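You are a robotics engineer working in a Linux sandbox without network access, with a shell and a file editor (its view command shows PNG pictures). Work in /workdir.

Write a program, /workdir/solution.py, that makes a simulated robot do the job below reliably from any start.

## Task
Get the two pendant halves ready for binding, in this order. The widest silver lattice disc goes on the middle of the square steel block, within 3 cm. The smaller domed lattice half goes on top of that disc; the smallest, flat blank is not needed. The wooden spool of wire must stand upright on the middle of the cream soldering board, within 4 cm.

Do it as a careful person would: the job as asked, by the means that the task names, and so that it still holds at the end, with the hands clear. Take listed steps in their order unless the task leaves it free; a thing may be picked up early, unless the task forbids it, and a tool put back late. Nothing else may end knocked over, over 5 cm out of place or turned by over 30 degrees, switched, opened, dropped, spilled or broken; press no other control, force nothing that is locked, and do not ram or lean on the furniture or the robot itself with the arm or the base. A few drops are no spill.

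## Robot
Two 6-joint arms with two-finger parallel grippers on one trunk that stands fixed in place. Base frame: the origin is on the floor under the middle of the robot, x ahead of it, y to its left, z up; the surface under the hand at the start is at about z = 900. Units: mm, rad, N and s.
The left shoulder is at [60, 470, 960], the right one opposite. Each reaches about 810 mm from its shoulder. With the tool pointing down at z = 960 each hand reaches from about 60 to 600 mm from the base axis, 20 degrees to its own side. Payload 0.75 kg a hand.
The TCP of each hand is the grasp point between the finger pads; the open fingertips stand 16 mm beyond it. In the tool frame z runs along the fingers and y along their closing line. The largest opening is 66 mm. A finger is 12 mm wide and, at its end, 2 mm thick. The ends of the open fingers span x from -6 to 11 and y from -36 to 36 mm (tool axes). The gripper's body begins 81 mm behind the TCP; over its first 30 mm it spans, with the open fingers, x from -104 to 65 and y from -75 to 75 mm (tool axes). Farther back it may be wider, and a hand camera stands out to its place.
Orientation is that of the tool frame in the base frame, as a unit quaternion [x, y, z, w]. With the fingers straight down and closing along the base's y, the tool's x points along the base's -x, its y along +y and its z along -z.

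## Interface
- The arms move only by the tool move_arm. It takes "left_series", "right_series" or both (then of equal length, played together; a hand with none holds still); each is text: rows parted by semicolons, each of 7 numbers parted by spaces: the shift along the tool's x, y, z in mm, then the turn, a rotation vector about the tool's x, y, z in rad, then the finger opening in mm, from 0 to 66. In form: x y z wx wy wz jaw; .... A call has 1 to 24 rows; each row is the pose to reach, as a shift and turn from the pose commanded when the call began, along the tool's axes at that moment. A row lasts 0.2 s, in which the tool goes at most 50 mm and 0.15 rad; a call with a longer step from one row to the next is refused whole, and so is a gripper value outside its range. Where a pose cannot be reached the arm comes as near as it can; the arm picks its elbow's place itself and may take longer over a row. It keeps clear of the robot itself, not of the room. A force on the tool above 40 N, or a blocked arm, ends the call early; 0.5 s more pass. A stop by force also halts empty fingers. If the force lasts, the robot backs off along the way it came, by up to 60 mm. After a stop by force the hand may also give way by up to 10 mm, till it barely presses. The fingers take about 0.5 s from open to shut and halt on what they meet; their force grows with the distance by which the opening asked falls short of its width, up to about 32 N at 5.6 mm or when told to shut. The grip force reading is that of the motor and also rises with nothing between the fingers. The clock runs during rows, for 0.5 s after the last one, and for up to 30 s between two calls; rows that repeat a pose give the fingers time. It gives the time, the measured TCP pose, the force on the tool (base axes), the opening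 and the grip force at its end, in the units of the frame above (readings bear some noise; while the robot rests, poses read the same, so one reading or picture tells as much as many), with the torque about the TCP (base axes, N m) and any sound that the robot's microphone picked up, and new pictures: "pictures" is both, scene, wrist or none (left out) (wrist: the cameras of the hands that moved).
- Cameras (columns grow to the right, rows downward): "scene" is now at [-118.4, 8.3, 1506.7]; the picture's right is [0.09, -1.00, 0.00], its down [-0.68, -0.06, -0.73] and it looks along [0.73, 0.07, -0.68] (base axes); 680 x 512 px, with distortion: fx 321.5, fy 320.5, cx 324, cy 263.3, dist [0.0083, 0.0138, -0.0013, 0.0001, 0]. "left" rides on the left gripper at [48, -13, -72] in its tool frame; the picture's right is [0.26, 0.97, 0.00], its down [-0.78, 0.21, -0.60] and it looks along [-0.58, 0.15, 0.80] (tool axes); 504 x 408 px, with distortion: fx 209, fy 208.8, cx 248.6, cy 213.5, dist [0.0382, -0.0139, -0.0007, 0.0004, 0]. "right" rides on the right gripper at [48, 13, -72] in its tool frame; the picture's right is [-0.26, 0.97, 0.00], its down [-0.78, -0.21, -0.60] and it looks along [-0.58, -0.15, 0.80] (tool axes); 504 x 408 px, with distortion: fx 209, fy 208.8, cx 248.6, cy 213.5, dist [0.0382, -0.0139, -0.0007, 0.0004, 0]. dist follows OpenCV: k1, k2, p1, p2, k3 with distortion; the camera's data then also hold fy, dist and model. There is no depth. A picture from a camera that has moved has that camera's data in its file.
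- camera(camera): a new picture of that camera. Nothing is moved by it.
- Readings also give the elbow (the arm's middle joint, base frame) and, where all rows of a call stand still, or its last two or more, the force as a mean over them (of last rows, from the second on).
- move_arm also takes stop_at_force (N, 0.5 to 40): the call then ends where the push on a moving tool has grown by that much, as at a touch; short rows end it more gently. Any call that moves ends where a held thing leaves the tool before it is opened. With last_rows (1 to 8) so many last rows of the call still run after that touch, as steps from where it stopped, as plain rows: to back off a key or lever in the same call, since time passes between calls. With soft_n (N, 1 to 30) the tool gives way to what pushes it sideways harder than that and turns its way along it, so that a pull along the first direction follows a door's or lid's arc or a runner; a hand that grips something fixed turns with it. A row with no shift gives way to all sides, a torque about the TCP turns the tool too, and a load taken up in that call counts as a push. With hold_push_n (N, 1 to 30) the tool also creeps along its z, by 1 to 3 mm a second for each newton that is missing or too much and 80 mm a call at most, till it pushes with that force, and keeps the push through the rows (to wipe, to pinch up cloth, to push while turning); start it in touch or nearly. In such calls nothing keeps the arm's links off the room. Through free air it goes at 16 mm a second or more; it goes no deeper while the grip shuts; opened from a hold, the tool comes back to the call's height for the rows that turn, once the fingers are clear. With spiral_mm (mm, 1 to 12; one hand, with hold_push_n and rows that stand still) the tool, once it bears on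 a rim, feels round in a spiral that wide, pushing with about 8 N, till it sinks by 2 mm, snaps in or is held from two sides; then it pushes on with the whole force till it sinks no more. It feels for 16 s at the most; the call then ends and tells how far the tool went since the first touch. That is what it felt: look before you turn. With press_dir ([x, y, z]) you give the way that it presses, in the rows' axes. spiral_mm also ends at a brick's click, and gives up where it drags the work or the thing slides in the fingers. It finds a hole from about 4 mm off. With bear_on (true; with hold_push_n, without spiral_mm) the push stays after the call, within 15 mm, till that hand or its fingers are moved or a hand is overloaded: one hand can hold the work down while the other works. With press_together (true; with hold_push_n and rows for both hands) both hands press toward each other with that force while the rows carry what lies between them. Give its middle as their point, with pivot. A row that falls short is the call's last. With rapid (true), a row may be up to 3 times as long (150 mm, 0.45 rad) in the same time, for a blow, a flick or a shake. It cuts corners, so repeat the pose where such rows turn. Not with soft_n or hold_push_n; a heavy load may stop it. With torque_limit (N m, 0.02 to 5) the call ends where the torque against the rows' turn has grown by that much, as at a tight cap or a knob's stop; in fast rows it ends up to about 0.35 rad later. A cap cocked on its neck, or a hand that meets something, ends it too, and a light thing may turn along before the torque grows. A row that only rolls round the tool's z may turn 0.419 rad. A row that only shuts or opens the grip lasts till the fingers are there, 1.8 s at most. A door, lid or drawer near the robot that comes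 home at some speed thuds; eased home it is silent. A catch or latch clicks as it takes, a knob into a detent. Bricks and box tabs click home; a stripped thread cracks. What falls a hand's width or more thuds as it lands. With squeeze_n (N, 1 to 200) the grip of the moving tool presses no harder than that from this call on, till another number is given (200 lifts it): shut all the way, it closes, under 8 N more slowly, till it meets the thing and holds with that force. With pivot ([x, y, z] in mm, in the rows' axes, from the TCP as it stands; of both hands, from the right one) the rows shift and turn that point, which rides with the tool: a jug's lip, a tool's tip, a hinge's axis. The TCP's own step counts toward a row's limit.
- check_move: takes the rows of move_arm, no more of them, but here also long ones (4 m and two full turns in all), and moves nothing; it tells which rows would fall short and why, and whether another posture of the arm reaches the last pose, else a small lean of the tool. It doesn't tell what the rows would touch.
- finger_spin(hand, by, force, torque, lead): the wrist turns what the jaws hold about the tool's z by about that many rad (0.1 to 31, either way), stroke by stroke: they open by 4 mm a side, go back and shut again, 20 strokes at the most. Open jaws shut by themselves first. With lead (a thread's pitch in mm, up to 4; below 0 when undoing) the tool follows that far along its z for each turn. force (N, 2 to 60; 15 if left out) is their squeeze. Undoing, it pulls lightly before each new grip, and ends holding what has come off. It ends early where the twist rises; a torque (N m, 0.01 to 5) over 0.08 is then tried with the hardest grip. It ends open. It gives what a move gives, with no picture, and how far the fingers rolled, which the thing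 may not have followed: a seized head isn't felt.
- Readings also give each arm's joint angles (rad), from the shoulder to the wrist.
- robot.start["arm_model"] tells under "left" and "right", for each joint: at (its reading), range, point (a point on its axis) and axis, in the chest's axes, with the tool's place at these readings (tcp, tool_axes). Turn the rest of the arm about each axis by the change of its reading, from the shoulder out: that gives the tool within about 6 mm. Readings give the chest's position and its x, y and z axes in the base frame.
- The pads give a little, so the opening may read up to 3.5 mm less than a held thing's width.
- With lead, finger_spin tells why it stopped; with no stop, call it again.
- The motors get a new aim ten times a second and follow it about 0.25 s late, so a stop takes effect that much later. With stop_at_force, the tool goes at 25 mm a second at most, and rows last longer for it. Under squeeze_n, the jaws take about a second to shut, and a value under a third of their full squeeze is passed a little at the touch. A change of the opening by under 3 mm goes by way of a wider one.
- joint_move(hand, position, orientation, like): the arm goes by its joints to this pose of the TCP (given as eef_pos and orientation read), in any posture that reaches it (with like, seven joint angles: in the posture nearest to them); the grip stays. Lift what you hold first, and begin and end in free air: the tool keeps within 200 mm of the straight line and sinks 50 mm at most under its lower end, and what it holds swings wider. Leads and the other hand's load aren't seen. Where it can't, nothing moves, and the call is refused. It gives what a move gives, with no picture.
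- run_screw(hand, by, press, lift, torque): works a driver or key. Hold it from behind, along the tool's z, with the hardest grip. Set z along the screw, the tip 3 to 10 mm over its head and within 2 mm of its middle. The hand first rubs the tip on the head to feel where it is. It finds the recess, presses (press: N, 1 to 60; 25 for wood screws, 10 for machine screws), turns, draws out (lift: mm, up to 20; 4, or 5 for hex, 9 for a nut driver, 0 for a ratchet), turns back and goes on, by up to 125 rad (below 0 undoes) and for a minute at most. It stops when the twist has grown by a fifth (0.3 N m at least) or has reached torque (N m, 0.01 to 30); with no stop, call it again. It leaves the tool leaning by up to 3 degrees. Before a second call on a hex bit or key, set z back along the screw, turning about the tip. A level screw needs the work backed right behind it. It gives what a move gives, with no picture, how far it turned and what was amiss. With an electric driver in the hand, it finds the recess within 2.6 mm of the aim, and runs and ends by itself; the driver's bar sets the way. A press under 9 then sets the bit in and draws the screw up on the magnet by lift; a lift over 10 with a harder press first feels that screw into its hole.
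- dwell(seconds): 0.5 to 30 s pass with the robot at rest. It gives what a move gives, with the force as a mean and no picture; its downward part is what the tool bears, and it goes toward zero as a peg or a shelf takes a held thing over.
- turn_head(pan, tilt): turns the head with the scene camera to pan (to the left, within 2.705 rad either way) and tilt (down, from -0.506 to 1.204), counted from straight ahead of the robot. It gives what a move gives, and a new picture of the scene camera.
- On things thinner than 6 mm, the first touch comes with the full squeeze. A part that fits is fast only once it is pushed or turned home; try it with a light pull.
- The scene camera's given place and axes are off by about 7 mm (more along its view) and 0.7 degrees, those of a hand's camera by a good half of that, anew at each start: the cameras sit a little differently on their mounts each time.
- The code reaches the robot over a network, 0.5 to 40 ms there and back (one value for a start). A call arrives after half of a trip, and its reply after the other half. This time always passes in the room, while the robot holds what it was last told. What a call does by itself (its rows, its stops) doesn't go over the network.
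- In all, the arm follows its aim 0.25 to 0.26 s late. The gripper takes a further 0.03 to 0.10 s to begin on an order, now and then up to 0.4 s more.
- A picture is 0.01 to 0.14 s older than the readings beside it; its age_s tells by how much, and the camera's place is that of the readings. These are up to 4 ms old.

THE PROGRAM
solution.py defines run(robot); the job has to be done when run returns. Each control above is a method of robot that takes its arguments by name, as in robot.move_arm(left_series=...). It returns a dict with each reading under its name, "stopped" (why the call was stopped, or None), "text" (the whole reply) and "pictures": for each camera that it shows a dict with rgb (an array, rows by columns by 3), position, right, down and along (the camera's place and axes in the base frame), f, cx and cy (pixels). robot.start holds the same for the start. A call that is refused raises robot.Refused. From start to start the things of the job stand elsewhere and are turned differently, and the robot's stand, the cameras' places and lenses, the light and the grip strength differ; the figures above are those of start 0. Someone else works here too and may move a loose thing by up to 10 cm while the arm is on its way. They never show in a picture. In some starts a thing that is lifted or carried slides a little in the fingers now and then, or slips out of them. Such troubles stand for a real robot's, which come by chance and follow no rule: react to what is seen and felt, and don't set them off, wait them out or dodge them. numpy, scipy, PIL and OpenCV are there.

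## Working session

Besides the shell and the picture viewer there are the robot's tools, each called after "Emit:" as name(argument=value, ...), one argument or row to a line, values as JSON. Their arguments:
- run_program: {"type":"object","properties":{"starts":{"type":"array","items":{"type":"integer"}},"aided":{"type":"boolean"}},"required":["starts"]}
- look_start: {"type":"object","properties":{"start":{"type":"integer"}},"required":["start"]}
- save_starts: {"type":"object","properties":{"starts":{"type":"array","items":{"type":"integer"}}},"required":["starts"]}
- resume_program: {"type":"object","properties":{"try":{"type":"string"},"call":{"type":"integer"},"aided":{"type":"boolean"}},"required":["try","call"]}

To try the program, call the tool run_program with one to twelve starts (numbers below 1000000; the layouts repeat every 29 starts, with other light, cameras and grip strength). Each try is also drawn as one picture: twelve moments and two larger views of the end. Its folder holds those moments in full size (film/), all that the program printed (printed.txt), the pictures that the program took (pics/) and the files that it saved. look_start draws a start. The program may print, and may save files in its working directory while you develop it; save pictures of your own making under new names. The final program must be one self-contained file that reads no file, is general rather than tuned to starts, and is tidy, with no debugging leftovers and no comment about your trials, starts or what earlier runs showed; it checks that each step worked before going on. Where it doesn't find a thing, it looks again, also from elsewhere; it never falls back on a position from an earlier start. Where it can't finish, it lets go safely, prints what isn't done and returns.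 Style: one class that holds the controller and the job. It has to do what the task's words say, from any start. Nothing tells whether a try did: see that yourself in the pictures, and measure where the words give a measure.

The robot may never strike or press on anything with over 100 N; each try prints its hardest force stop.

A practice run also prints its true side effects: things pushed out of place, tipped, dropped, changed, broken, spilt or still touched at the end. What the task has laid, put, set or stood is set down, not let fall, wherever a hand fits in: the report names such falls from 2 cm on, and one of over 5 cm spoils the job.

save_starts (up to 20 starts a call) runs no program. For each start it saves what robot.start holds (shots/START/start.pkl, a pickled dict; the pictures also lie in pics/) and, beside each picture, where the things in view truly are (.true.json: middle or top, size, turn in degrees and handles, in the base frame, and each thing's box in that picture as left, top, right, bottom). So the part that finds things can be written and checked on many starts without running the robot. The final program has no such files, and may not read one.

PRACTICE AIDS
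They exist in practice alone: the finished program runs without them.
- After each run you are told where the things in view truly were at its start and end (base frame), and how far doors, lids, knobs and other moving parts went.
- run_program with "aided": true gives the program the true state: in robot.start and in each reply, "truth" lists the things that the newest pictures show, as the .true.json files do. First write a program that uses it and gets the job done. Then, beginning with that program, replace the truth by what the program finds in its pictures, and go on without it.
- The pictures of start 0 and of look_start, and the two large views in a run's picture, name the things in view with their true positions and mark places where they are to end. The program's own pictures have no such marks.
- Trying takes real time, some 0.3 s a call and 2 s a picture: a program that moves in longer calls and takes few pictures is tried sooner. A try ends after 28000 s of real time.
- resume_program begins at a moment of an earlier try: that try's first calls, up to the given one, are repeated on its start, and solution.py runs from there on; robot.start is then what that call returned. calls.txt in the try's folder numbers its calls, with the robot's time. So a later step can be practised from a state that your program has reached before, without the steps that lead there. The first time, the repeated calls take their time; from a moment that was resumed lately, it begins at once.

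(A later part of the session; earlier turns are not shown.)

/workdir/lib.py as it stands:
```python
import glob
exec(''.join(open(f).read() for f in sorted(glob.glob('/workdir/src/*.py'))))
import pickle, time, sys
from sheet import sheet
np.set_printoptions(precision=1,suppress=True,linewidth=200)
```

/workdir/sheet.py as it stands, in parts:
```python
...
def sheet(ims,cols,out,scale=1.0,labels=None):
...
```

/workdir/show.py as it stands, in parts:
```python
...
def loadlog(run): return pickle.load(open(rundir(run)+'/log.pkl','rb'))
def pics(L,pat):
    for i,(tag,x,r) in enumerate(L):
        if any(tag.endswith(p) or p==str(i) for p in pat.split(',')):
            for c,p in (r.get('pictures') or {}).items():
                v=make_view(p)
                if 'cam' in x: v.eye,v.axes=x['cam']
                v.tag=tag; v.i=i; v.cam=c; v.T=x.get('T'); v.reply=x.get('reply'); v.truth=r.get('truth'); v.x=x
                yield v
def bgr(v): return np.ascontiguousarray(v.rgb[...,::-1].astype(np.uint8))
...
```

Emit:
run_program(
  starts=[124,125,126,127,128,129,130,131,132,133,134,135],
)

```text
start 124: the program ran to its end; ended at 189 s after 127 calls; force stops 0; side effects: none; picture: runs/019_start124/film.png
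truly, at the start (base frame, mm): part-formed pendant half middle [364.0, 334.0, 902.0], turned -70.0 degrees; steel bench block top [544.0, 141.0, 920.0], turned 158.0 degrees; finished pendant half middle [353.0, 225.0, 904.0], turned 1.0 degrees; binding wire spool middle [683.0, 71.0, 925.0], turned 15.0 degrees; soldering board top [310.0, -55.0, 914.0], turned -34.0 degrees; gas knob middle [591.0, -460.0, 1056.0], turned to 0.0 degrees (shut 0.0, open 90.0); spark button middle [582.0, -434.0, 1025.0], slid to -0.0 (shut 0.0, open 5.0); butane torch middle [597.0, -476.0, 972.0], turned -70.0 degrees; medium doming die middle [560.0, 370.0, 926.0], turned -90.0 degrees; steel bench block middle [544.0, 141.0, 910.0], turned 164.0 degrees; nail brush middle [512.0, -700.0, 917.0], turned -90.0 degrees; soldering board middle [310.0, -55.0, 907.0], turned -32.0 degrees; pendant blank middle [596.0, -340.0, 901.0], turned -90.0 degrees; parts dish middle [586.0, -230.0, 909.0], turned -90.0 degrees
truly, at the end (base frame, mm): part-formed pendant half middle [547.0, 141.0, 922.0], turned -88.0 degrees; steel bench block top [544.0, 141.0, 920.0], turned 158.0 degrees; finished pendant half middle [548.0, 142.0, 926.0], turned 4.0 degrees; binding wire spool middle [304.0, -70.0, 939.0], turned -30.0 degrees; soldering board top [310.0, -55.0, 914.0], turned -34.0 degrees; nail brush middle [512.0, -700.0, 917.0], turned -90.0 degrees; slim ball punch middle [560.0, 722.0, 951.0], turned -90.0 degrees; smaller ball punch middle [560.0, 670.0, 952.0], turned -90.0 degrees; smallest ball punch middle [560.0, 774.0, 950.0], turned -90.0 degrees; small ball punch middle [560.0, 618.0, 953.0], turned -90.0 degrees; punch rack middle [560.0, 670.0, 920.0], turned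 -90.0 degrees; medium ball punch middle [560.0, 566.0, 955.0], turned -90.0 degrees
truly, parts that move: gas knob turns from 0 (shut) to 90 (open) degrees: 0 at the start, 0 to 0 on the way, 0 at the end; spark button slides from 0 (shut) to 5 (open) mm: -0 at the start, -0 to -0 on the way, -0 at the end; chain-nose pliers handle turns from 0 (shut) to 28 (open) degrees: 0 at the start, 0 to 0 on the way, 0 at the end
Trouble: the disc is no longer under the hand.
The disc is 4 mm from the middle of the block.
The dome is 2 mm from the middle of the block.
The spool is 17 mm from the middle of the board.
The job is done.

start 125: the program ran to its end; ended at 156 s after 105 calls; force stops 0; side effects: none; picture: runs/019_start125/film.png
truly, at the start (base frame, mm): part-formed pendant half middle [277.0, 260.0, 902.0], turned -154.0 degrees; steel bench block top [514.0, 196.0, 920.0], turned 42.0 degrees; finished pendant half middle [262.0, 197.0, 904.0], turned 7.0 degrees; binding wire spool middle [560.0, -57.0, 925.0], turned 171.0 degrees; soldering board top [305.0, -136.0, 914.0], turned -102.0 degrees; soldering board middle [305.0, -136.0, 907.0], turned -100.0 degrees; steel bench block middle [514.0, 196.0, 910.0], turned 48.0 degrees; medium doming die middle [560.0, 370.0, 926.0], turned -90.0 degrees; silver ring middle [498.0, -213.0, 906.0], turned -90.0 degrees; silver ring middle [490.0, -237.0, 906.0], turned -90.0 degrees; silver ring middle [522.0, -213.0, 906.0], turned -90.0 degrees; parts dish middle [510.0, -230.0, 909.0], turned -90.0 degrees; silver ring middle [510.0, -251.0, 906.0], turned -90.0 degrees; silver ring middle [530.0, -236.0, 906.0], turned -90.0 degrees; hand file middle [585.0, -225.0, 911.0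], turned -86.0 degrees; medium ball punch middle [560.0, 566.0, 955.0], turned -90.0 degrees
truly, at the end (base frame, mm): part-formed pendant half middle [518.0, 194.0, 922.0], turned -142.0 degrees; steel bench block top [514.0, 196.0, 920.0], turned 42.0 degrees; finished pendant half middle [519.0, 194.0, 926.0], turned 28.0 degrees; binding wire spool middle [309.0, -131.0, 939.0], turned -173.0 degrees; soldering board top [305.0, -136.0, 914.0], turned -102.0 degrees; nail brush middle [512.0, -700.0, 917.0], turned -90.0 degrees; slim ball punch middle [560.0, 722.0, 951.0], turned -90.0 degrees; smaller ball punch middle [560.0, 670.0, 952.0], turned -90.0 degrees; smallest ball punch middle [560.0, 774.0, 950.0], turned -90.0 degrees; small ball punch middle [560.0, 618.0, 953.0], turned -90.0 degrees; gas knob middle [515.0, -460.0, 1056.0], turned to 0.0 degrees (shut 0.0, open 90.0); punch rack middle [560.0, 670.0, 920.0], turned -90.0 degrees; medium ball punch middle [560.0, 566.0, 955.0], turned -90.0 degrees; spark button middle [506.0, -434.0, 1025.0], slid to -0.0 (shut 0.0, open 5.0); butane torch middle [521.0, -476.0, 972.0], turned -70.0 degrees
truly, parts that move: gas knob turns from 0 (shut) to 90 (open) degrees: 0 at the start, 0 to 0 on the way, 0 at the end; spark button slides from 0 (shut) to 5 (open) mm: -0 at the start, -0 to -0 on the way, -0 at the end; chain-nose pliers handle turns from 0 (shut) to 28 (open) degrees: 0 at the start, 0 to 0 on the way, 0 at the end
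The disc is 4 mm from the middle of the block.
The dome is 2 mm from the middle of the block.
The spool is 6 mm from the middle of the board.
The job is done.

start 126: the program ran to its end; ended at 181 s after 118 calls; force stops 0; side effects: none; picture: runs/019_start126/film.png
truly, at the start (base frame, mm): part-formed pendant half middle [309.0, 283.0, 902.0], turned -152.0 degrees; steel bench block top [620.0, 168.0, 920.0], turned 80.0 degrees; finished pendant half middle [311.0, 2.0, 904.0], turned -98.0 degrees; binding wire spool middle [529.0, 27.0, 925.0], turned -143.0 degrees; soldering board top [361.0, -136.0, 914.0], turned -174.0 degrees; soldering board middle [361.0, -136.0, 907.0], turned -172.0 degrees; silver ring middle [543.0, -257.0, 906.0], turned -90.0 degrees; silver ring middle [535.0, -281.0, 906.0], turned -90.0 degrees; medium doming die middle [560.0, 370.0, 926.0], turned -90.0 degrees; steel bench block middle [620.0, 168.0, 910.0], turned 86.0 degrees; parts dish middle [555.0, -274.0, 909.0], turned -90.0 degrees; silver ring middle [567.0, -257.0, 906.0], turned -90.0 degrees; silver ring middle [555.0, -295.0, 906.0], turned -90.0 degrees; silver ring middle [575.0, -281.0, 906.0], turned -90.0 degrees; hand file middle [630.0, -269.0, 911.0], turned -86.0 degrees
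truly, at the end (base frame, mm): part-formed pendant half middle [619.0, 166.0, 922.0], turned -137.0 degrees; steel bench block top [620.0, 168.0, 920.0], turned 80.0 degrees; finished pendant half middle [616.0, 163.0, 926.0], turned -65.0 degrees; binding wire spool middle [365.0, -147.0, 939.0], turned -163.0 degrees; soldering board top [361.0, -136.0, 914.0], turned -174.0 degrees; nail brush middle [512.0, -700.0, 917.0], turned -90.0 degrees; slim ball punch middle [560.0, 722.0, 951.0], turned -90.0 degrees; smaller ball punch middle [560.0, 670.0, 952.0], turned -90.0 degrees; smallest ball punch middle [560.0, 774.0, 950.0], turned -90.0 degrees; small ball punch middle [560.0, 618.0, 953.0], turned -90.0 degrees; punch rack middle [560.0, 670.0, 920.0], turned -90.0 degrees; medium ball punch middle [560.0, 566.0, 955.0], turned -90.0 degrees; gas knob middle [560.0, -504.0, 1056.0], turned to 0.0 degrees (shut 0.0, open 90.0); spark button middle [551.0, -479.0, 1025.0], slid to -0.0 (shut 0.0, open 5.0); butane torch middle [566.0, -520.0, 972.0], turned -70.0 degrees
truly, parts that move: gas knob turns from 0 (shut) to 90 (open) degrees: 0 at the start, 0 to 0 on the way, 0 at the end; spark button slides from 0 (shut) to 5 (open) mm: -0 at the start, -0 to -0 on the way, -0 at the end; chain-nose pliers handle turns from 0 (shut) to 28 (open) degrees: 0 at the start, 0 to 0 on the way, 0 at the end
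The disc is 3 mm from the middle of the block.
Trouble: looking for the dome at [320.   6.] showed nothing.
The dome is 10 mm from the middle of the block.
The spool is 8 mm from the middle of the board.
The job is done.

start 127: the program ran to its end; ended at 166 s after 112 calls; force stops 0; side effects: none; picture: runs/019_start127/film.png
truly, at the start (base frame, mm): part-formed pendant half middle [334.0, 307.0, 902.0], turned 35.0 degrees; steel bench block top [524.0, 147.0, 920.0], turned 142.0 degrees; finished pendant half middle [267.0, 103.0, 904.0], turned -45.0 degrees; binding wire spool middle [659.0, 144.0, 925.0], turned 0.0 degrees; soldering board top [316.0, -109.0, 914.0], turned -133.0 degrees; gas knob middle [560.0, -464.0, 1056.0], turned to 0.0 degrees (shut 0.0, open 90.0); spark button middle [551.0, -438.0, 1025.0], slid to -0.0 (shut 0.0, open 5.0); steel bench block middle [524.0, 147.0, 910.0], turned 148.0 degrees; butane torch middle [566.0, -480.0, 972.0], turned -70.0 degrees; medium doming die middle [560.0, 320.0, 926.0], turned -90.0 degrees; soldering board middle [316.0, -109.0, 907.0], turned -131.0 degrees; pendant blank middle [565.0, -344.0, 901.0], turned -90.0 degrees; silver ring middle [535.0, -241.0, 906.0], turned -90.0 degrees; silver ring middle [555.0, -255.0, 906.0], turned -90.0 degrees; nail brush middle [512.0, -750.0, 917.0], turned -90.0 degrees; parts dish middle [555.0, -234.0, 909.0], turned -90.0 degrees
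truly, at the end (base frame, mm): part-formed pendant half middle [529.0, 146.0, 922.0], turned 38.0 degrees; steel bench block top [524.0, 147.0, 920.0], turned 142.0 degrees; finished pendant half middle [530.0, 143.0, 926.0], turned -21.0 degrees; binding wire spool middle [327.0, -111.0, 939.0], turned -28.0 degrees; soldering board top [316.0, -109.0, 914.0], turned -133.0 degrees; nail brush middle [512.0, -750.0, 917.0], turned -90.0 degrees; smallest ball punch middle [560.0, 724.0, 950.0], turned -90.0 degrees; slim ball punch middle [560.0, 672.0, 951.0], turned -90.0 degrees; smaller ball punch middle [560.0, 620.0, 952.0], turned -90.0 degrees; small ball punch middle [560.0, 568.0, 953.0], turned -90.0 degrees; punch rack middle [560.0, 620.0, 920.0], turned -90.0 degrees; medium ball punch middle [560.0, 516.0, 955.0], turned -90.0 degrees; gas knob middle [560.0, -464.0, 1056.0], turned to 0.0 degrees (shut 0.0, open 90.0); spark button middle [551.0, -438.0, 1025.0], slid to -0.0 (shut 0.0, open 5.0)
truly, parts that move: gas knob turns from 0 (shut) to 90 (open) degrees: 0 at the start, 0 to 0 on the way, 0 at the end; spark button slides from 0 (shut) to 5 (open) mm: -0 at the start, -0 to -0 on the way, -0 at the end; chain-nose pliers handle turns from 0 (shut) to 28 (open) degrees: 0 at the start, 0 to 0 on the way, 0 at the end
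The disc is 4 mm from the middle of the block.
The dome is 11 mm from the middle of the block.
The spool is 12 mm from the middle of the board.
The job is done.

start 128: the program ran to its end; ended at 232 s after 155 calls; force stops 0; side effects: none; picture: runs/019_start128/film.png
truly, at the start (base frame, mm): part-formed pendant half middle [432.0, 155.0, 902.0], turned 172.0 degrees; steel bench block top [670.0, 107.0, 920.0], turned 60.0 degrees; finished pendant half middle [449.0, 3.0, 904.0], turned 50.0 degrees; binding wire spool middle [565.0, -5.0, 925.0], turned -27.0 degrees; soldering board top [472.0, -183.0, 914.0], turned -157.0 degrees; soldering board middle [472.0, -183.0, 907.0], turned -155.0 degrees; medium doming die middle [610.0, 270.0, 926.0], turned -90.0 degrees
truly, at the end (base frame, mm): part-formed pendant half middle [668.0, 107.0, 922.0], turned 173.0 degrees; steel bench block top [670.0, 107.0, 920.0], turned 60.0 degrees; finished pendant half middle [667.0, 107.0, 926.0], turned 83.0 degrees; binding wire spool middle [477.0, -183.0, 939.0], turned -69.0 degrees; soldering board top [472.0, -183.0, 914.0], turned -157.0 degrees; nail brush middle [562.0, -800.0, 917.0], turned -90.0 degrees; smallest ball punch middle [610.0, 674.0, 950.0], turned -90.0 degrees; slim ball punch middle [610.0, 622.0, 951.0], turned -90.0 degrees
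truly, parts that move: chain-nose pliers handle turns from 0 (shut) to 28 (open) degrees: 0 at the start, 0 to 0 on the way, 0 at the end; gas knob turns from 0 (shut) to 90 (open) degrees: 0 at the start, 0 to 0 on the way, 0 at the end; spark button slides from 0 (shut) to 5 (open) mm: -0 at the start, -0 to -0 on the way, -0 at the end
Trouble: stopped in row 3 (left hand): the held thing left the tool; the commanded pose is now the measured one.
Trouble: the fingers, 11 mm apart, do not hold the disc.
Trouble: stopped in row 1 (left hand): the held thing left the tool; the commanded pose is now the measured one.
The disc is 1 mm from the middle of the block.
The dome is 3 mm from the middle of the block.
Trouble: the fingers, 0 mm apart, do not hold the spool.
The spool is 4 mm from the middle of the board.
The job is done.

start 129: the program ran to its end; ended at 180 s after 119 calls; force stops 0; side effects: none; picture: runs/019_start129/film.png
truly, at the start (base frame, mm): part-formed pendant half middle [250.0, 157.0, 902.0], turned -26.0 degrees; steel bench block top [498.0, 144.0, 920.0], turned 156.0 degrees; finished pendant half middle [326.0, 108.0, 904.0], turned -44.0 degrees; binding wire spool middle [564.0, -65.0, 925.0], turned -145.0 degrees; soldering board top [342.0, -76.0, 914.0], turned 78.0 degrees; soldering board middle [342.0, -76.0, 907.0], turned 80.0 degrees; steel bench block middle [498.0, 144.0, 910.0], turned 162.0 degrees; medium doming die middle [560.0, 320.0, 926.0], turned -90.0 degrees; silver ring middle [481.0, -263.0, 906.0], turned -90.0 degrees; silver ring middle [473.0, -287.0, 906.0], turned -90.0 degrees; silver ring middle [505.0, -263.0, 906.0], turned -90.0 degrees; parts dish middle [493.0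, -280.0, 909.0], turned -90.0 degrees; hand file middle [568.0, -275.0, 911.0], turned -86.0 degrees; silver ring middle [493.0, -301.0, 906.0], turned -90.0 degrees; silver ring middle [513.0, -287.0, 906.0], turned -90.0 degrees; pendant blank middle [503.0, -390.0, 901.0], turned -90.0 degrees
truly, at the end (base frame, mm): part-formed pendant half middle [502.0, 142.0, 922.0], turned -22.0 degrees; steel bench block top [498.0, 144.0, 920.0], turned 156.0 degrees; finished pendant half middle [503.0, 142.0, 926.0], turned -28.0 degrees; binding wire spool middle [344.0, -69.0, 939.0], turned -141.0 degrees; soldering board top [342.0, -76.0, 914.0], turned 78.0 degrees; gas knob middle [498.0, -510.0, 1056.0], turned to 0.0 degrees (shut 0.0, open 90.0); nail brush middle [512.0, -750.0, 917.0], turned -90.0 degrees; spark button middle [489.0, -484.0, 1025.0], slid to -0.0 (shut 0.0, open 5.0); smallest ball punch middle [560.0, 724.0, 950.0], turned -90.0 degrees; slim ball punch middle [560.0, 672.0, 951.0], turned -90.0 degrees; butane torch middle [504.0, -526.0, 972.0], turned -70.0 degrees; smaller ball punch middle [560.0, 620.0, 952.0], turned -90.0 degrees; small ball punch middle [560.0, 568.0, 953.0], turned -90.0 degrees; punch rack middle [560.0, 620.0, 920.0], turned -90.0 degrees; medium ball punch middle [560.0, 516.0, 955.0], turned -90.0 degrees
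truly, parts that move: gas knob turns from 0 (shut) to 90 (open) degrees: 0 at the start, 0 to 0 on the way, 0 at the end; spark button slides from 0 (shut) to 5 (open) mm: -0 at the start, -0 to -0 on the way, -0 at the end; chain-nose pliers handle turns from 0 (shut) to 28 (open) degrees: 0 at the start, 0 to 0 on the way, 0 at the end
The disc is 4 mm from the middle of the block.
The dome is 1 mm from the middle of the block.
Trouble: stopped in row 17 (right hand): the held thing left the tool; the commanded pose is now the measured one.
The spool is 7 mm from the middle of the board.
The job is done.

start 130: the program ran to its end; ended at 239 s after 166 calls; force stops 0; side effects: none; picture: runs/019_start130/film.png
truly, at the start (base frame, mm): part-formed pendant half middle [377.0, 261.0, 902.0], turned 94.0 degrees; steel bench block top [564.0, 154.0, 920.0], turned 52.0 degrees; finished pendant half middle [329.0, 98.0, 904.0], turned 117.0 degrees; binding wire spool middle [653.0, 47.0, 925.0], turned -167.0 degrees; soldering board top [364.0, -38.0, 914.0], turned -6.0 degrees; soldering board middle [364.0, -38.0, 907.0], turned -4.0 degrees; silver ring middle [543.0, -198.0, 906.0], turned -90.0 degrees; silver ring middle [535.0, -222.0, 906.0], turned -90.0 degrees; parts dish middle [555.0, -215.0, 909.0], turned -90.0 degrees; silver ring middle [567.0, -198.0, 906.0], turned -90.0 degrees; steel bench block middle [564.0, 154.0, 910.0], turned 58.0 degrees; silver ring middle [555.0, -236.0, 906.0], turned -90.0 degrees; silver ring middle [575.0, -221.0, 906.0], turned -90.0 degrees; hand file middle [630.0, -210.0, 911.0], turned -86.0 degrees; medium doming die middle [560.0, 420.0, 926.0], turned -90.0 degrees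; pendant blank middle [565.0, -325.0, 901.0], turned -90.0 degrees
truly, at the end (base frame, mm): part-formed pendant half middle [564.0, 154.0, 922.0], turned 97.0 degrees; steel bench block top [564.0, 154.0, 920.0], turned 52.0 degrees; finished pendant half middle [565.0, 157.0, 926.0], turned 164.0 degrees; binding wire spool middle [359.0, -52.0, 939.0], turned 157.0 degrees; soldering board top [364.0, -38.0, 914.0], turned -6.0 degrees; nail brush middle [512.0, -650.0, 917.0], turned -90.0 degrees; smaller ball punch middle [560.0, 720.0, 952.0], turned -90.0 degrees; small ball punch middle [560.0, 668.0, 953.0], turned -90.0 degrees; slim ball punch middle [560.0, 772.0, 951.0], turned -90.0 degrees; medium ball punch middle [560.0, 616.0, 955.0], turned -90.0 degrees; smallest ball punch middle [560.0, 824.0, 950.0], turned -90.0 degrees; punch rack middle [560.0, 720.0, 920.0], turned -90.0 degrees; gas knob middle [560.0, -445.0, 1056.0], turned to 0.0 degrees (shut 0.0, open 90.0)
truly, parts that move: gas knob turns from 0 (shut) to 90 (open) degrees: 0 at the start, 0 to 0 on the way, 0 at the end; spark button slides from 0 (shut) to 5 (open) mm: -0 at the start, -0 to -0 on the way, -0 at the end; chain-nose pliers handle turns from 0 (shut) to 28 (open) degrees: 0 at the start, 0 to 0 on the way, 0 at the end
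The disc is 1 mm from the middle of the block.
Trouble: the dome is no longer under the hand.
The dome is 5 mm from the middle of the block.
Trouble: the fingers, 25 mm apart, do not hold the spool.
Trouble: the fingers, 25 mm apart, do not hold the spool.
The spool is 15 mm from the middle of the board.
The job is done.

start 131: the program ran to its end; ended at 159 s after 119 calls; force stops 0; side effects: none; picture: runs/019_start131/film.png
truly, at the start (base frame, mm): part-formed pendant half middle [439.0, 279.0, 902.0], turned -126.0 degrees; steel bench block top [545.0, 157.0, 920.0], turned -47.0 degrees; finished pendant half middle [406.0, 69.0, 904.0], turned 99.0 degrees; binding wire spool middle [548.0, 25.0, 925.0], turned 34.0 degrees; soldering board top [345.0, -55.0, 914.0], turned -173.0 degrees; soldering board middle [345.0, -55.0, 907.0], turned -171.0 degrees; steel bench block middle [545.0, 157.0, 910.0], turned -41.0 degrees; medium doming die middle [610.0, 320.0, 926.0], turned -90.0 degrees; silver ring middle [550.0, -263.0, 906.0], turned -90.0 degrees; silver ring middle [542.0, -287.0, 906.0], turned -90.0 degrees; silver ring middle [574.0, -263.0, 906.0], turned -90.0 degrees; parts dish middle [562.0, -280.0, 909.0], turned -90.0 degrees; silver ring middle [562.0, -301.0, 906.0], turned -90.0 degrees; silver ring middle [582.0, -287.0, 906.0], turned -90.0 degrees; hand file middle [637.0, -275.0, 911.0], turned -86.0 degrees
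truly, at the end (base frame, mm): part-formed pendant half middle [548.0, 154.0, 922.0], turned -133.0 degrees; steel bench block top [545.0, 157.0, 920.0], turned -47.0 degrees; finished pendant half middle [552.0, 152.0, 927.0], turned 115.0 degrees; binding wire spool middle [330.0, -73.0, 939.0], turned 13.0 degrees; soldering board top [328.0, -61.0, 914.0], turned -166.0 degrees; nail brush middle [562.0, -750.0, 917.0], turned -90.0 degrees; gas knob middle [567.0, -510.0, 1056.0], turned to 0.0 degrees (shut 0.0, open 90.0); smallest ball punch middle [610.0, 724.0, 950.0], turned -90.0 degrees; slim ball punch middle [610.0, 672.0, 951.0], turned -90.0 degrees; smaller ball punch middle [610.0, 620.0, 952.0], turned -90.0 degrees; spark button middle [558.0, -485.0, 1025.0], slid to -0.0 (shut 0.0, open 5.0); small ball punch middle [610.0, 568.0, 953.0], turned -90.0 degrees; butane torch middle [573.0, -526.0, 972.0], turned -70.0 degrees; punch rack middle [610.0, 620.0, 920.0], turned -90.0 degrees
truly, parts that move: gas knob turns from 0 (shut) to 90 (open) degrees: 0 at the start, 0 to 0 on the way, 0 at the end; spark button slides from 0 (shut) to 5 (open) mm: -0 at the start, -0 to -0 on the way, -0 at the end; chain-nose pliers handle turns from 0 (shut) to 28 (open) degrees: 0 at the start, 0 to 0 on the way, 0 at the end
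The disc is 4 mm from the middle of the block.
The dome is 12 mm from the middle of the block.
The spool is 10 mm from the middle of the board.
The job is done.

start 132: the program ran to its end; ended at 217 s after 141 calls; force stops 0; side effects: none; picture: runs/019_start132/film.png
truly, at the start (base frame, mm): part-formed pendant half middle [326.0, 295.0, 902.0], turned 72.0 degrees; steel bench block top [561.0, 208.0, 920.0], turned -96.0 degrees; finished pendant half middle [376.0, 28.0, 904.0], turned 162.0 degrees; binding wire spool middle [682.0, 85.0, 925.0], turned -36.0 degrees; soldering board top [385.0, -93.0, 914.0], turned -8.0 degrees; soldering board middle [385.0, -93.0, 907.0], turned -6.0 degrees; steel bench block middle [561.0, 208.0, 910.0], turned -90.0 degrees; medium doming die middle [560.0, 320.0, 926.0], turned -90.0 degrees; silver ring middle [543.0, -173.0, 906.0], turned -90.0 degrees; silver ring middle [535.0, -197.0, 906.0], turned -90.0 degrees; parts dish middle [555.0, -190.0, 909.0], turned -90.0 degrees; silver ring middle [567.0, -173.0, 906.0], turned -90.0 degrees; silver ring middle [555.0, -211.0, 906.0], turned -90.0 degrees; silver ring middle [575.0, -196.0, 906.0], turned -90.0 degrees; hand file middle [630.0, -185.0, 911.0], turned -86.0 degrees; pendant blank middle [565.0, -300.0, 901.0], turned -90.0 degrees
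truly, at the end (base frame, mm): part-formed pendant half middle [560.0, 208.0, 922.0], turned 90.0 degrees; steel bench block top [561.0, 208.0, 920.0], turned -96.0 degrees; finished pendant half middle [560.0, 207.0, 926.0], turned -179.0 degrees; binding wire spool middle [388.0, -84.0, 939.0], turned -60.0 degrees; soldering board top [385.0, -93.0, 914.0], turned -8.0 degrees; nail brush middle [512.0, -750.0, 917.0], turned -90.0 degrees; smallest ball punch middle [560.0, 724.0, 950.0], turned -90.0 degrees; slim ball punch middle [560.0, 672.0, 951.0], turned -90.0 degrees; smaller ball punch middle [560.0, 620.0, 952.0], turned -90.0 degrees; small ball punch middle [560.0, 568.0, 953.0], turned -90.0 degrees; punch rack middle [560.0, 620.0, 920.0], turned -90.0 degrees; medium ball punch middle [560.0, 516.0, 955.0], turned -90.0 degrees
truly, parts that move: gas knob turns from 0 (shut) to 90 (open) degrees: 0 at the start, 0 to 0 on the way, 0 at the end; chain-nose pliers handle turns from 0 (shut) to 28 (open) degrees: 0 at the start, 0 to 0 on the way, 0 at the end; spark button slides from 0 (shut) to 5 (open) mm: -0 at the start, -0 to -0 on the way, -0 at the end
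Trouble: the disc is no longer under the hand.
The disc is 1 mm from the middle of the block.
The dome is 5 mm from the middle of the block.
Trouble: stopped in row 24 (left hand): the held thing left the tool; the commanded pose is now the measured one.
The spool is 10 mm from the middle of the board.
The job is done.

start 133: the program ran to its end; ended at 172 s after 122 calls; force stops 0; side effects: none; picture: runs/019_start133/film.png
truly, at the start (base frame, mm): part-formed pendant half middle [436.0, 149.0, 902.0], turned -59.0 degrees; steel bench block top [559.0, 1.0, 920.0], turned -52.0 degrees; finished pendant half middle [289.0, -74.0, 904.0], turned 160.0 degrees; binding wire spool middle [621.0, -184.0, 925.0], turned -137.0 degrees; soldering board top [301.0, -270.0, 914.0], turned -96.0 degrees; soldering board middle [301.0, -270.0, 907.0], turned -94.0 degrees; smallest ball punch middle [560.0, 624.0, 950.0], turned -90.0 degrees; silver ring middle [493.0, -363.0, 906.0], turned -90.0 degrees; silver ring middle [485.0, -387.0, 906.0], turned -90.0 degrees; slim ball punch middle [560.0, 572.0, 951.0], turned -90.0 degrees; parts dish middle [505.0, -380.0, 909.0], turned -90.0 degrees; silver ring middle [517.0, -363.0, 906.0], turned -90.0 degrees; silver ring middle [505.0, -401.0, 906.0], turned -90.0 degrees; silver ring middle [525.0, -386.0, 906.0], turned -90.0 degrees; smaller ball punch middle [560.0, 520.0, 952.0], turned -90.0 degrees; hand file middle [580.0, -375.0, 911.0], turned -86.0 degrees
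truly, at the end (base frame, mm): part-formed pendant half middle [558.0, 4.0, 922.0], turned -57.0 degrees; steel bench block top [559.0, 1.0, 920.0], turned -52.0 degrees; finished pendant half middle [558.0, 5.0, 926.0], turned 130.0 degrees; binding wire spool middle [303.0, -268.0, 939.0], turned -124.0 degrees; soldering board top [301.0, -270.0, 914.0], turned -96.0 degrees; gas knob middle [510.0, -610.0, 1056.0], turned to 0.0 degrees (shut 0.0, open 90.0); spark button middle [501.0, -584.0, 1025.0], slid to -0.0 (shut 0.0, open 5.0); butane torch middle [516.0, -626.0, 972.0], turned -70.0 degrees; nail brush middle [512.0, -850.0, 917.0], turned -90.0 degrees; smallest ball punch middle [560.0, 624.0, 950.0], turned -90.0 degrees; slim ball punch middle [560.0, 572.0, 951.0], turned -90.0 degrees; smaller ball punch middle [560.0, 520.0, 952.0], turned -90.0 degrees; pendant blank middle [515.0, -490.0, 901.0], turned -90.0 degrees
truly, parts that move: spark button slides from 0 (shut) to 5 (open) mm: -0 at the start, -0 to -0 on the way, -0 at the end; gas knob turns from 0 (shut) to 90 (open) degrees: 0 at the start, 0 to 0 on the way, 0 at the end; chain-nose pliers handle turns from 0 (shut) to 28 (open) degrees: 0 at the start, 0 to 0 on the way, 0 at the end
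The disc is 1 mm from the middle of the block.
The dome is 8 mm from the middle of the block.
The spool is 3 mm from the middle of the board.
The job is done.

start 134: the program ran to its end; ended at 157 s after 107 calls; force stops 0; side effects: none; picture: runs/019_start134/film.png
truly, at the start (base frame, mm): part-formed pendant half middle [411.0, 43.0, 902.0], turned -28.0 degrees; steel bench block top [574.0, 145.0, 920.0], turned 145.0 degrees; finished pendant half middle [343.0, 33.0, 904.0], turned 70.0 degrees; binding wire spool middle [537.0, -53.0, 925.0], turned 113.0 degrees; soldering board top [369.0, -197.0, 914.0], turned -148.0 degrees; soldering board middle [369.0, -197.0, 907.0], turned -146.0 degrees; steel bench block middle [574.0, 145.0, 910.0], turned 151.0 degrees; medium doming die middle [560.0, 270.0, 926.0], turned -90.0 degrees; silver ring middle [543.0, -343.0, 906.0], turned -90.0 degrees; silver ring middle [535.0, -367.0, 906.0], turned -90.0 degrees; silver ring middle [567.0, -343.0, 906.0], turned -90.0 degrees; parts dish middle [555.0, -360.0, 909.0], turned -90.0 degrees
truly, at the end (base frame, mm): part-formed pendant half middle [575.0, 142.0, 922.0], turned -23.0 degrees; steel bench block top [574.0, 145.0, 920.0], turned 145.0 degrees; finished pendant half middle [574.0, 140.0, 926.0], turned 94.0 degrees; binding wire spool middle [370.0, -185.0, 939.0], turned 116.0 degrees; soldering board top [369.0, -197.0, 914.0], turned -148.0 degrees; nail brush middle [512.0, -800.0, 917.0], turned -90.0 degrees; gas knob middle [560.0, -590.0, 1056.0], turned to 0.0 degrees (shut 0.0, open 90.0); spark button middle [551.0, -565.0, 1025.0], slid to -0.0 (shut 0.0, open 5.0); smallest ball punch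 middle [560.0, 674.0, 950.0], turned -90.0 degrees; slim ball punch middle [560.0, 622.0, 951.0], turned -90.0 degrees; butane torch middle [566.0, -606.0, 972.0], turned -70.0 degrees; smaller ball punch middle [560.0, 570.0, 952.0], turned -90.0 degrees; punch rack middle [560.0, 570.0, 920.0], turned -90.0 degrees; small ball punch middle [560.0, 518.0, 953.0], turned -90.0 degrees
truly, parts that move: gas knob turns from 0 (shut) to 90 (open) degrees: 0 at the start, 0 to 0 on the way, 0 at the end; spark button slides from 0 (shut) to 5 (open) mm: -0 at the start, -0 to -0 on the way, -0 at the end; chain-nose pliers handle turns from 0 (shut) to 28 (open) degrees: 0 at the start, 0 to 0 on the way, 0 at the end
The disc is 3 mm from the middle of the block.
The dome is 9 mm from the middle of the block.
The spool is 12 mm from the middle of the board.
The job is done.

start 135: the program ran to its end; ended at 150 s after 96 calls; force stops 0; side effects: none; picture: runs/019_start135/film.png
truly, at the start (base frame, mm): part-formed pendant half middle [247.0, 268.0, 902.0], turned -86.0 degrees; steel bench block top [494.0, 85.0, 920.0], turned -135.0 degrees; finished pendant half middle [264.0, 21.0, 904.0], turned 146.0 degrees; binding wire spool middle [562.0, -27.0, 925.0], turned -177.0 degrees; soldering board top [333.0, -158.0, 914.0], turned -103.0 degrees; soldering board middle [333.0, -158.0, 907.0], turned -101.0 degrees; steel bench block middle [494.0, 85.0, 910.0], turned -129.0 degrees; medium doming die middle [560.0, 270.0, 926.0], turned -90.0 degrees; silver ring middle [448.0, -313.0, 906.0], turned -90.0 degrees; silver ring middle [440.0, -337.0, 906.0], turned -90.0 degrees; parts dish middle [460.0, -330.0,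 909.0], turned -90.0 degrees; hand file middle [535.0, -325.0, 911.0], turned -86.0 degrees; silver ring middle [460.0, -351.0, 906.0], turned -90.0 degrees; medium ball punch middle [560.0, 466.0, 955.0], turned -90.0 degrees; small ball punch middle [560.0, 518.0, 953.0], turned -90.0 degrees
truly, at the end (base frame, mm): part-formed pendant half middle [496.0, 81.0, 922.0], turned -77.0 degrees; steel bench block top [494.0, 85.0, 920.0], turned -135.0 degrees; finished pendant half middle [495.0, 78.0, 926.0], turned 168.0 degrees; binding wire spool middle [334.0, -144.0, 939.0], turned -177.0 degrees; soldering board top [333.0, -158.0, 914.0], turned -103.0 degrees; gas knob middle [465.0, -560.0, 1056.0], turned to 0.0 degrees (shut 0.0, open 90.0); spark button middle [456.0, -534.0, 1025.0], slid to -0.0 (shut 0.0, open 5.0); butane torch middle [471.0, -576.0, 972.0], turned -70.0 degrees; nail brush middle [512.0, -800.0, 917.0], turned -90.0 degrees; smallest ball punch middle [560.0, 674.0, 950.0], turned -90.0 degrees; slim ball punch middle [560.0, 622.0, 951.0], turned -90.0 degrees; smaller ball punch middle [560.0, 570.0, 952.0], turned -90.0 degrees; punch rack middle [560.0, 570.0, 920.0], turned -90.0 degrees; small ball punch middle [560.0, 518.0, 953.0], turned -90.0 degrees; burnt ring middle [565.0, -580.0, 902.0], turned -60.0 degrees; pendant blank middle [470.0, -440.0, 901.0], turned -90.0 degrees
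truly, parts that move: gas knob turns from 0 (shut) to 90 (open) degrees: 0 at the start, 0 to 0 on the way, 0 at the end; spark button slides from 0 (shut) to 5 (open) mm: -0 at the start, -0 to -0 on the way, -0 at the end; chain-nose pliers handle turns from 0 (shut) to 28 (open) degrees: 0 at the start, 0 to 0 on the way, 0 at the end
The disc is 4 mm from the middle of the block.
The dome is 8 mm from the middle of the block.
The spool is 14 mm from the middle of the board.
The job is done.
```

```bash
cd /workdir && for s in 131 130; do echo == $s; awk '/plan_grip spool/{f=1} f' runs/019_start$s/debug.txt | sed 's/  */ /g' | grep -v -e park -e picture -e read_scene | cut -c1-130 | head -42; done
```

```text
== 131
 * plan_grip spool left cost - lean 0.75 head -0.71 -1.05
 89 examine_spool/look_down_on/follow l [ 495.3 120.3 1035.3] F [-17.2, 14.1, -8.0] 66.0
 90 examine_spool/look_down_on/follow l [ 530.9 68.3 1018.4] F [-19.5, 16.5, -9.3] 66.0
 * find_spool [551.9 12. 908.3] tilt [-1.8 -2.4] seen 0.78 score 2.00
 * plan_grip spool left cost - lean 0.70 head -0.75 -1.09
 92 examine_spool/follow l [533.4 31.8 971.4] F [7.0, -6.6, 6.1] 66.0
 * find_spool [546.1 13.9 909.3] tilt [-1.6 -2.1] seen 0.74 score 2.13
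 94 surround_spool/reach/follow l [530.2 28.7 959.3] F [1.5, -0.5, 4.6] 66.0
 95 surround_spool/reach/follow l [529.8 27.6 958.9] F [-1.3, 0.6, -1.7] 66.0
 96 surround_spool/reach/follow l [530.1 29. 959.1] F [1.9, -0.3, -8.4] 66.0
 97 surround_spool/reach/follow l [548.8 11. 932.6] F [-20.7, 19.6, -2.4] 66.0
 98 grasp/set_jaw l [548.7 10.6 932.6] F [-7.1, 9.1, 0.4] 30.8
 * plan_carry top 969 first [548.7 10.6 954.7] mid [415.4 3.7 968.6] end [301.2 -2.1 968.6]
 99 carry/reach/follow l [547. 10.5 949.5] F [-0.2, 2.2, -9.9] 30.8
 100 carry/reach/follow l [548.1 11.3 954.1] F [-0.3, 1.3, -9.4] 32.1
 101 sight_goal/carry/follow l [331.1 0.5 970.2] F [10.6, -17.7, 0.9] 30.8
 102 sight_goal/carry/follow l [302.1 -0.9 968.8] F [10.7, -17.8, -0.5] 30.8
 * find_slab [323.9 -82.8 924.9] tilt [-0.8 -0.7] seen 0.65 score 0.33
 104 hover/reach/follow l [323.4 -82.7 968.4] F [-7.2, 20.4, -4.0] 30.8
 105 hover/reach/follow l [324.1 -86.4 968.8] F [-10.3, 20.9, -5.1] 30.8
 106 set_down/sink/nudge l [325. -87.2 968.2] F [-7.3, 13.8, 0.4] 30.8
 107 set_down/sink/nudge l [326.3 -88.6 968.4] F [-3.6, 3.8, 5.0] 30.8
 108 set_down/sink/nudge l [327. -90.2 968.6] F [1.2, -3.6, 10.9] 30.8
 109 set_down/sink/nudge l [327.8 -91.7 968.9] F [-0.6, -3.3, 12.3] 30.8
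 110 set_down/sink/nudge l [328.5 -93.3 969.2] F [2.1, -6.8, 13.4] 30.8
 111 set_down/sink/nudge l [329.3 -94.2 969.4] F [1.9, -4.5, 16.5] 30.8
 112 set_down/sink/nudge l [329.1 -93.1 968.3] F [-5.1, 8.0, 8.4] 30.8
 113 set_down/release/set_jaw l [329.1 -93. 968.6] F [0.1, -0.4, -1.0] 65.8
 114 release/reach/follow l [ 314.8 -64.3 1016.2] F [10.3, -20.6, 1.4] 65.8
 115 confirm/look_down_on/follow l [ 305.8 -44.4 1017.8] F [-12.1, 23.8, -10.4] 65.8
 * find_slab [325.5 -76.8 920.5] tilt [-1.6 -1.5] seen 0.72 score 0.42
 * find_spool [327.8 -86.9 922.3] tilt [-2.2 -1.5] seen 0.90 score 2.26
PRINT The spool is 10 mm from the middle of the board.
 * find_slab [564.4 161.5 920. ] tilt [ 0. -0.] seen 1.00 score 0.58
 * find_slab [345.1 -60.3 914. ] tilt [ 0. -0.] seen 0.91 score 0.46
PRINT The job is done.
== 130
 * plan_grip spool left cost - lean 0.85 head -0.64 -1.04
 97 examine_spool/look_down_on/follow l [ 522.8 148.6 1041.6] F [-16.3, 12.1, -6.4] 66.0
 98 examine_spool/look_down_on/follow l [ 581.4 84. 1015.3] F [-20.2, 15.7, -6.7] 66.0
 * find_spool [656.4 46.8 896.2] tilt [ 1.8 -1.7] seen 0.68 score 1.65
 * plan_grip spool left cost - lean 0.90 head -0.62 -1.26
 100 examine_spool/follow l [627.9 66.6 973.5] F [2.4, -2.2, 5.4] 66.0
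 * find_spool [672.3 30. 874.3] tilt [0.4 0.1] seen 0.46 score 1.46
 102 surround_spool/reach/follow l [653. 42. 919.5] F [-25.3, 21.0, -2.7] 66.0
 103 surround_spool/reach/follow l [655.3 39.9 922.7] F [-4.1, 2.2, -1.0] 66.0
 104 surround_spool/reach/follow l [676.9 26.3 901.2] F [-26.1, 19.3, 1.0] 66.0
 105 grasp/set_jaw l [679.1 28.9 899.7] F [-26.0, 19.2, 1.0] 25.0
PRINT Trouble: the fingers, 25 mm apart, do not hold the spool.
 106 recover/set_jaw l [679.1 28.8 899.7] F [-22.1, 16.8, 1.6] 25.0
PRINT Trouble: the fingers, 25 mm apart, do not hold the spool.
 107 recover/set_jaw l [679.1 28.8 899.7] F [-20.5, 15.1, 0.9] 25.0
 108 let_down/sink/nudge l [679.7 28.2 899.7] F [-23.5, 17.6, 3.6] 25.0
 109 let_down/sink/nudge l [680.6 27.9 899.9] F [-8.5, 5.6, 7.3] 25.0
 110 let_down/sink/nudge l [681.7 26.6 900. ] F [7.0, -4.0, 9.6] 25.0
 111 let_down/sink/nudge l [682.6 26.2 900.2] F [9.1, -5.6, 11.4] 25.0
 112 let_down/sink/nudge l [683.4 25.5 899.9] F [12.1, -8.1, 12.5] 25.0
 113 let_down/sink/nudge l [684.1 24.7 899.3] F [21.0, -14.4, 14.3] 25.0
 114 let_down/sink/nudge l [683.4 24.9 899.4] F [-3.2, 2.8, 6.2] 24.8
 115 let_down/release/set_jaw l [672.9 13.3 900.8] F [-19.5, 10.2, 5.9] 65.2
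 116 release/reach/follow l [643.3 32.6 943.6] F [27.2, -20.1, 0.1] 66.0
 * find_slab [557. 141.7 920. ] tilt [-0. -0.] seen 1.00 score 0.58
 * find_slab [366.1 -46.8 914. ] tilt [-0. 0.] seen 1.00 score 0.47
 * plan_grip spool left cost - lean 0.90 head -0.62 -1.29
 121 examine_spool/look_down_on/follow l [ 526.8 151.8 1040.8] F [-16.9, 11.9, -7.7] 66.0
 122 examine_spool/look_down_on/follow l [ 589.5 89. 1016.6] F [-21.4, 15.4, -6.7] 66.0
 * find_spool [662.4 51.8 896.1] tilt [ 2. -1.8] seen 0.71 score 1.82
 * plan_grip spool left cost - lean 0.90 head -0.61 -1.27
 124 examine_spool/follow l [632.3 72.1 973.5] F [2.1, -2.6, 5.6] 66.0
 * find_spool [656.4 48.6 897.5] tilt [ 0.8 -3. ] seen 0.67 score 1.47
 126 surround_spool/reach/follow l [635.2 59.4 943. ] F [-20.9, 16.8, -0.4] 66.0
 127 surround_spool/reach/follow l [637.9 59.6 950.5] F [-21.7, 17.0, -3.0] 66.0
 128 surround_spool/reach/follow l [659.2 43.8 918. ] F [-27.6, 19.8, -2.6] 66.0
 129 surround_spool/reach/follow l [661.5 43.7 921.7] F [-28.1, 18.0, -2.7] 66.0
 130 grasp/set_jaw l [663.2 42.8 924.4] F [5.2, -5.8, 4.9] 31.2
 * plan_carry top 958 first [663.2 42.8 943.9] mid [501.3 0.9 957.8] end [345.5 29.3 957.8]
 131 carry/reach/follow l [662.7 42.4 942.5] F [9.3, -8.3, -5.0] 31.2
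 132 sight_goal/carry/follow l [457.1 2.5 959.1] F [15.2, -14.1, -2.3] 31.2
 133 sight_goal/carry/follow l [345.5 30.1 958.8] F [12.0, -12.2, -2.1] 31.2
```

```bash
cd /workdir && grep -B4 -A1 "PRINT Trouble" runs/019_start128/debug.txt | sed 's/  */ /g' | cut -c1-130
```

```text
 11 surround_half/sink/nudge l [429. 152.6 905.7] F [-2.5, 2.4, 4.7] 55.9
 12 surround_half/sink/nudge l [429. 152.6 902.8] F [-6.0, 3.5, 4.3] 55.9
 13 surround_half/sink/nudge l [429.6 152.6 902.1] F [-8.7, 4.8, 4.8] 55.9
 14 grasp/set_jaw l [434.4 155.5 904.4] F [-0.5, 0.8, -1.2] 19.0
PRINT Trouble: stopped in row 3 (left hand): the held thing left the tool; the commanded pose is now the measured one.
 15 recover/set_jaw l [436.4 155.3 908.1] F [1.8, 1.4, 3.8] 11.0
PRINT Trouble: the fingers, 11 mm apart, do not hold the disc.
 16 recover/set_jaw l [436.1 154.8 908.5] F [2.6, -1.3, 3.4] 10.8
 17 let_down/sink/nudge l [436.4 154.6 908.7] F [-1.1, 2.7, 6.5] 9.8
 18 let_down/sink/nudge l [435.5 154. 902.1] F [-1.4, 0.7, -0.9] 0.0
PRINT Trouble: stopped in row 1 (left hand): the held thing left the tool; the commanded pose is now the measured one.
 19 recover/set_jaw l [435.6 154. 902. ] F [-0.9, 1.6, -0.4] 0.0
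--
 110 surround_spool/reach/follow r [553.8 -0.4 943.8] F [-4.9, -2.8, -2.7] 66.0
 111 surround_spool/reach/follow r [572.7 14.3 915.8] F [-21.5, -18.5, -1.9] 66.0
 112 surround_spool/reach/follow r [574.3 15.1 918.1] F [-20.4, -20.5, -2.2] 66.0
 113 grasp/set_jaw r [574.8 14.6 917.8] F [-19.4, -17.0, -2.0] 0.0
PRINT Trouble: the fingers, 0 mm apart, do not hold the spool.
 114 recover/set_jaw r [574.9 14.6 917.9] F [-17.6, -15.8, -1.5] 0.0
```

```bash
cd /workdir && sed -n 5,50p runs/019_start128/debug.txt | sed 's/  */ /g' | grep -v -e park -e picture -e recover -e let_down | cut -c1-150; awk '/plan_grip spool/{f=1} f' runs/019_start128/debug.txt | grep -e find_spool -e read_scene | cut -c1-100; cat > t41.py <<'EOF'
from show import *
V=[('128',v) for v in pics(loadlog('19:128'),'surround_half')][:2]+[('128',v) for v in pics(loadlog('19:128'),'examine_spool')][:1]+[('130',v) for v in pics(loadlog('19:130'),'99,101,125')]
sheet([bgr(v) for r,v in V],3,'v/a.png',1.0,labels=[f'{r} {v.i}' for r,v in V])
EOF
python3 t41.py
```

```text
 * read_scene S[568 0 900]+-2.0 Y[554 2 900]--2.1 Y[ 708 -292 900]--1.4 Y[ 704 -340 900]--1.4 L[434 168 900]+3.5 L[732 552 900]+6.0 L[458 10 900]+3.7 
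 * plan_grip disc left cost - lean 0.70 head -0.68 -0.53
 4 examine_half/look_down_on/follow l [ 424.1 177.5 1018. ] F [-14.0, 12.2, -6.5] 66.0
 * calibrate_mount [ 46.2 -8.7 -66.9] 0.70
 * find_rim [432.2 155. 903.1] tilt [-0.2 0.1] seen 0.92 score 0.00
 * plan_grip disc left cost - lean 0.85 head -0.95 -0.30
 6 examine_half/look_aslant/follow l [432. 158. 940.4] F [1.5, -1.8, 4.6] 66.0
 * find_rim [429.3 152.4 904.1] tilt [-1.8 2.8] seen 0.95 score 0.00
 * bowl_depth 3.5 0.91
 8 surround_half/reach/follow l [428. 153.5 915.6] F [1.3, -2.2, 3.6] 55.9
 * find_rim [430.5 152.4 906.1] tilt [-1.8 2.8] seen 0.91 score 0.00
 10 surround_half/sink/nudge l [428.1 152.8 910.2] F [-0.9, 1.2, 4.2] 55.9
 11 surround_half/sink/nudge l [429. 152.6 905.7] F [-2.5, 2.4, 4.7] 55.9
 12 surround_half/sink/nudge l [429. 152.6 902.8] F [-6.0, 3.5, 4.3] 55.9
 13 surround_half/sink/nudge l [429.6 152.6 902.1] F [-8.7, 4.8, 4.8] 55.9
 14 grasp/set_jaw l [434.4 155.5 904.4] F [-0.5, 0.8, -1.2] 19.0
PRINT Trouble: stopped in row 3 (left hand): the held thing left the tool; the commanded pose is now the measured one.
PRINT Trouble: the fingers, 11 mm apart, do not hold the disc.
PRINT Trouble: stopped in row 1 (left hand): the held thing left the tool; the commanded pose is now the measured one.
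 * find_slab [668.7 112.7 920. ] tilt [-0. -0.] seen 1.00 score 0.52
 * find_slab [ 479.1 -181.4 914. ] tilt [ 0. -0.] seen 1.00 score 0.39
 * read_scene S[568 0 900]+-2.0 Y[556 0 900]--2.0 Y[ 704 -298 900]--1.4 Y[ 704 -338 900]--1.4 L[732 552 900]+6.1 L[408 142 900]+3.3 L[458 10 900]+3.7 
 * plan_grip disc left cost - lean 0.70 head -0.76 -0.53
 23 examine_half/look_down_on/follow l [ 399.7 151.3 1021.5] F [-13.3, 13.1, -7.8] 66.0
 * find_rim [403.8 132.1 903.4] tilt [-0.6 0.4] seen 0.91 score 0.00
 * plan_grip disc left cost - lean 0.70 head -0.78 -0.55
 25 examine_half/look_aslant/follow l [403.4 130.4 944.6] F [3.2, -1.3, 6.8] 66.0
 * find_rim [402.6 132.8 902.9] tilt [-1.2 2.3] seen 0.96 score 0.00
 * bowl_depth 3.5 0.92
 27 surround_half/reach/follow l [402.4 133. 916. ] F [1.4, -2.0, 6.8] 55.9
 * find_rim [403.4 133.2 903.8] tilt [-1.1 2.3] seen 0.94 score 0.00
 29 surround_half/sink/nudge l [403.5 133.1 912. ] F [0.3, -1.1, 6.0] 55.9
 30 surround_half/sink/nudge l [405. 132.2 908.2] F [1.4, -3.0, 6.6] 55.9
   * find_spool [566.3  -9.5 894.8] tilt [-0.8 -1.3] seen 0.91 score 1.63
   * find_spool [571.2  11.5 893.5] tilt [ 0.3 -1.7] seen 0.89 score 1.61
   * read_scene S[586  58 900]+-2.0 Y[572  58 900]--2.0 Y[ 708 -292  900]--1.5 Y[ 706 -346  900]--1.
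   * find_spool [585.2  49.5 894. ] tilt [ 0.3 -2. ] seen 0.86 score 1.62
   * find_spool [584.1  50.8 893.3] tilt [-0.3 -1.5] seen 0.86 score 1.64
   * find_spool [ 476.8 -189.   913.6] tilt [-2.   0.4] seen 0.99 score 1.80
   * read_scene S[ 478 -179  914]+-1.9 S[ 732 -274  900]--1.1 Y[ 704 -340  900]--1.5 Y[ 708 -290  90
```

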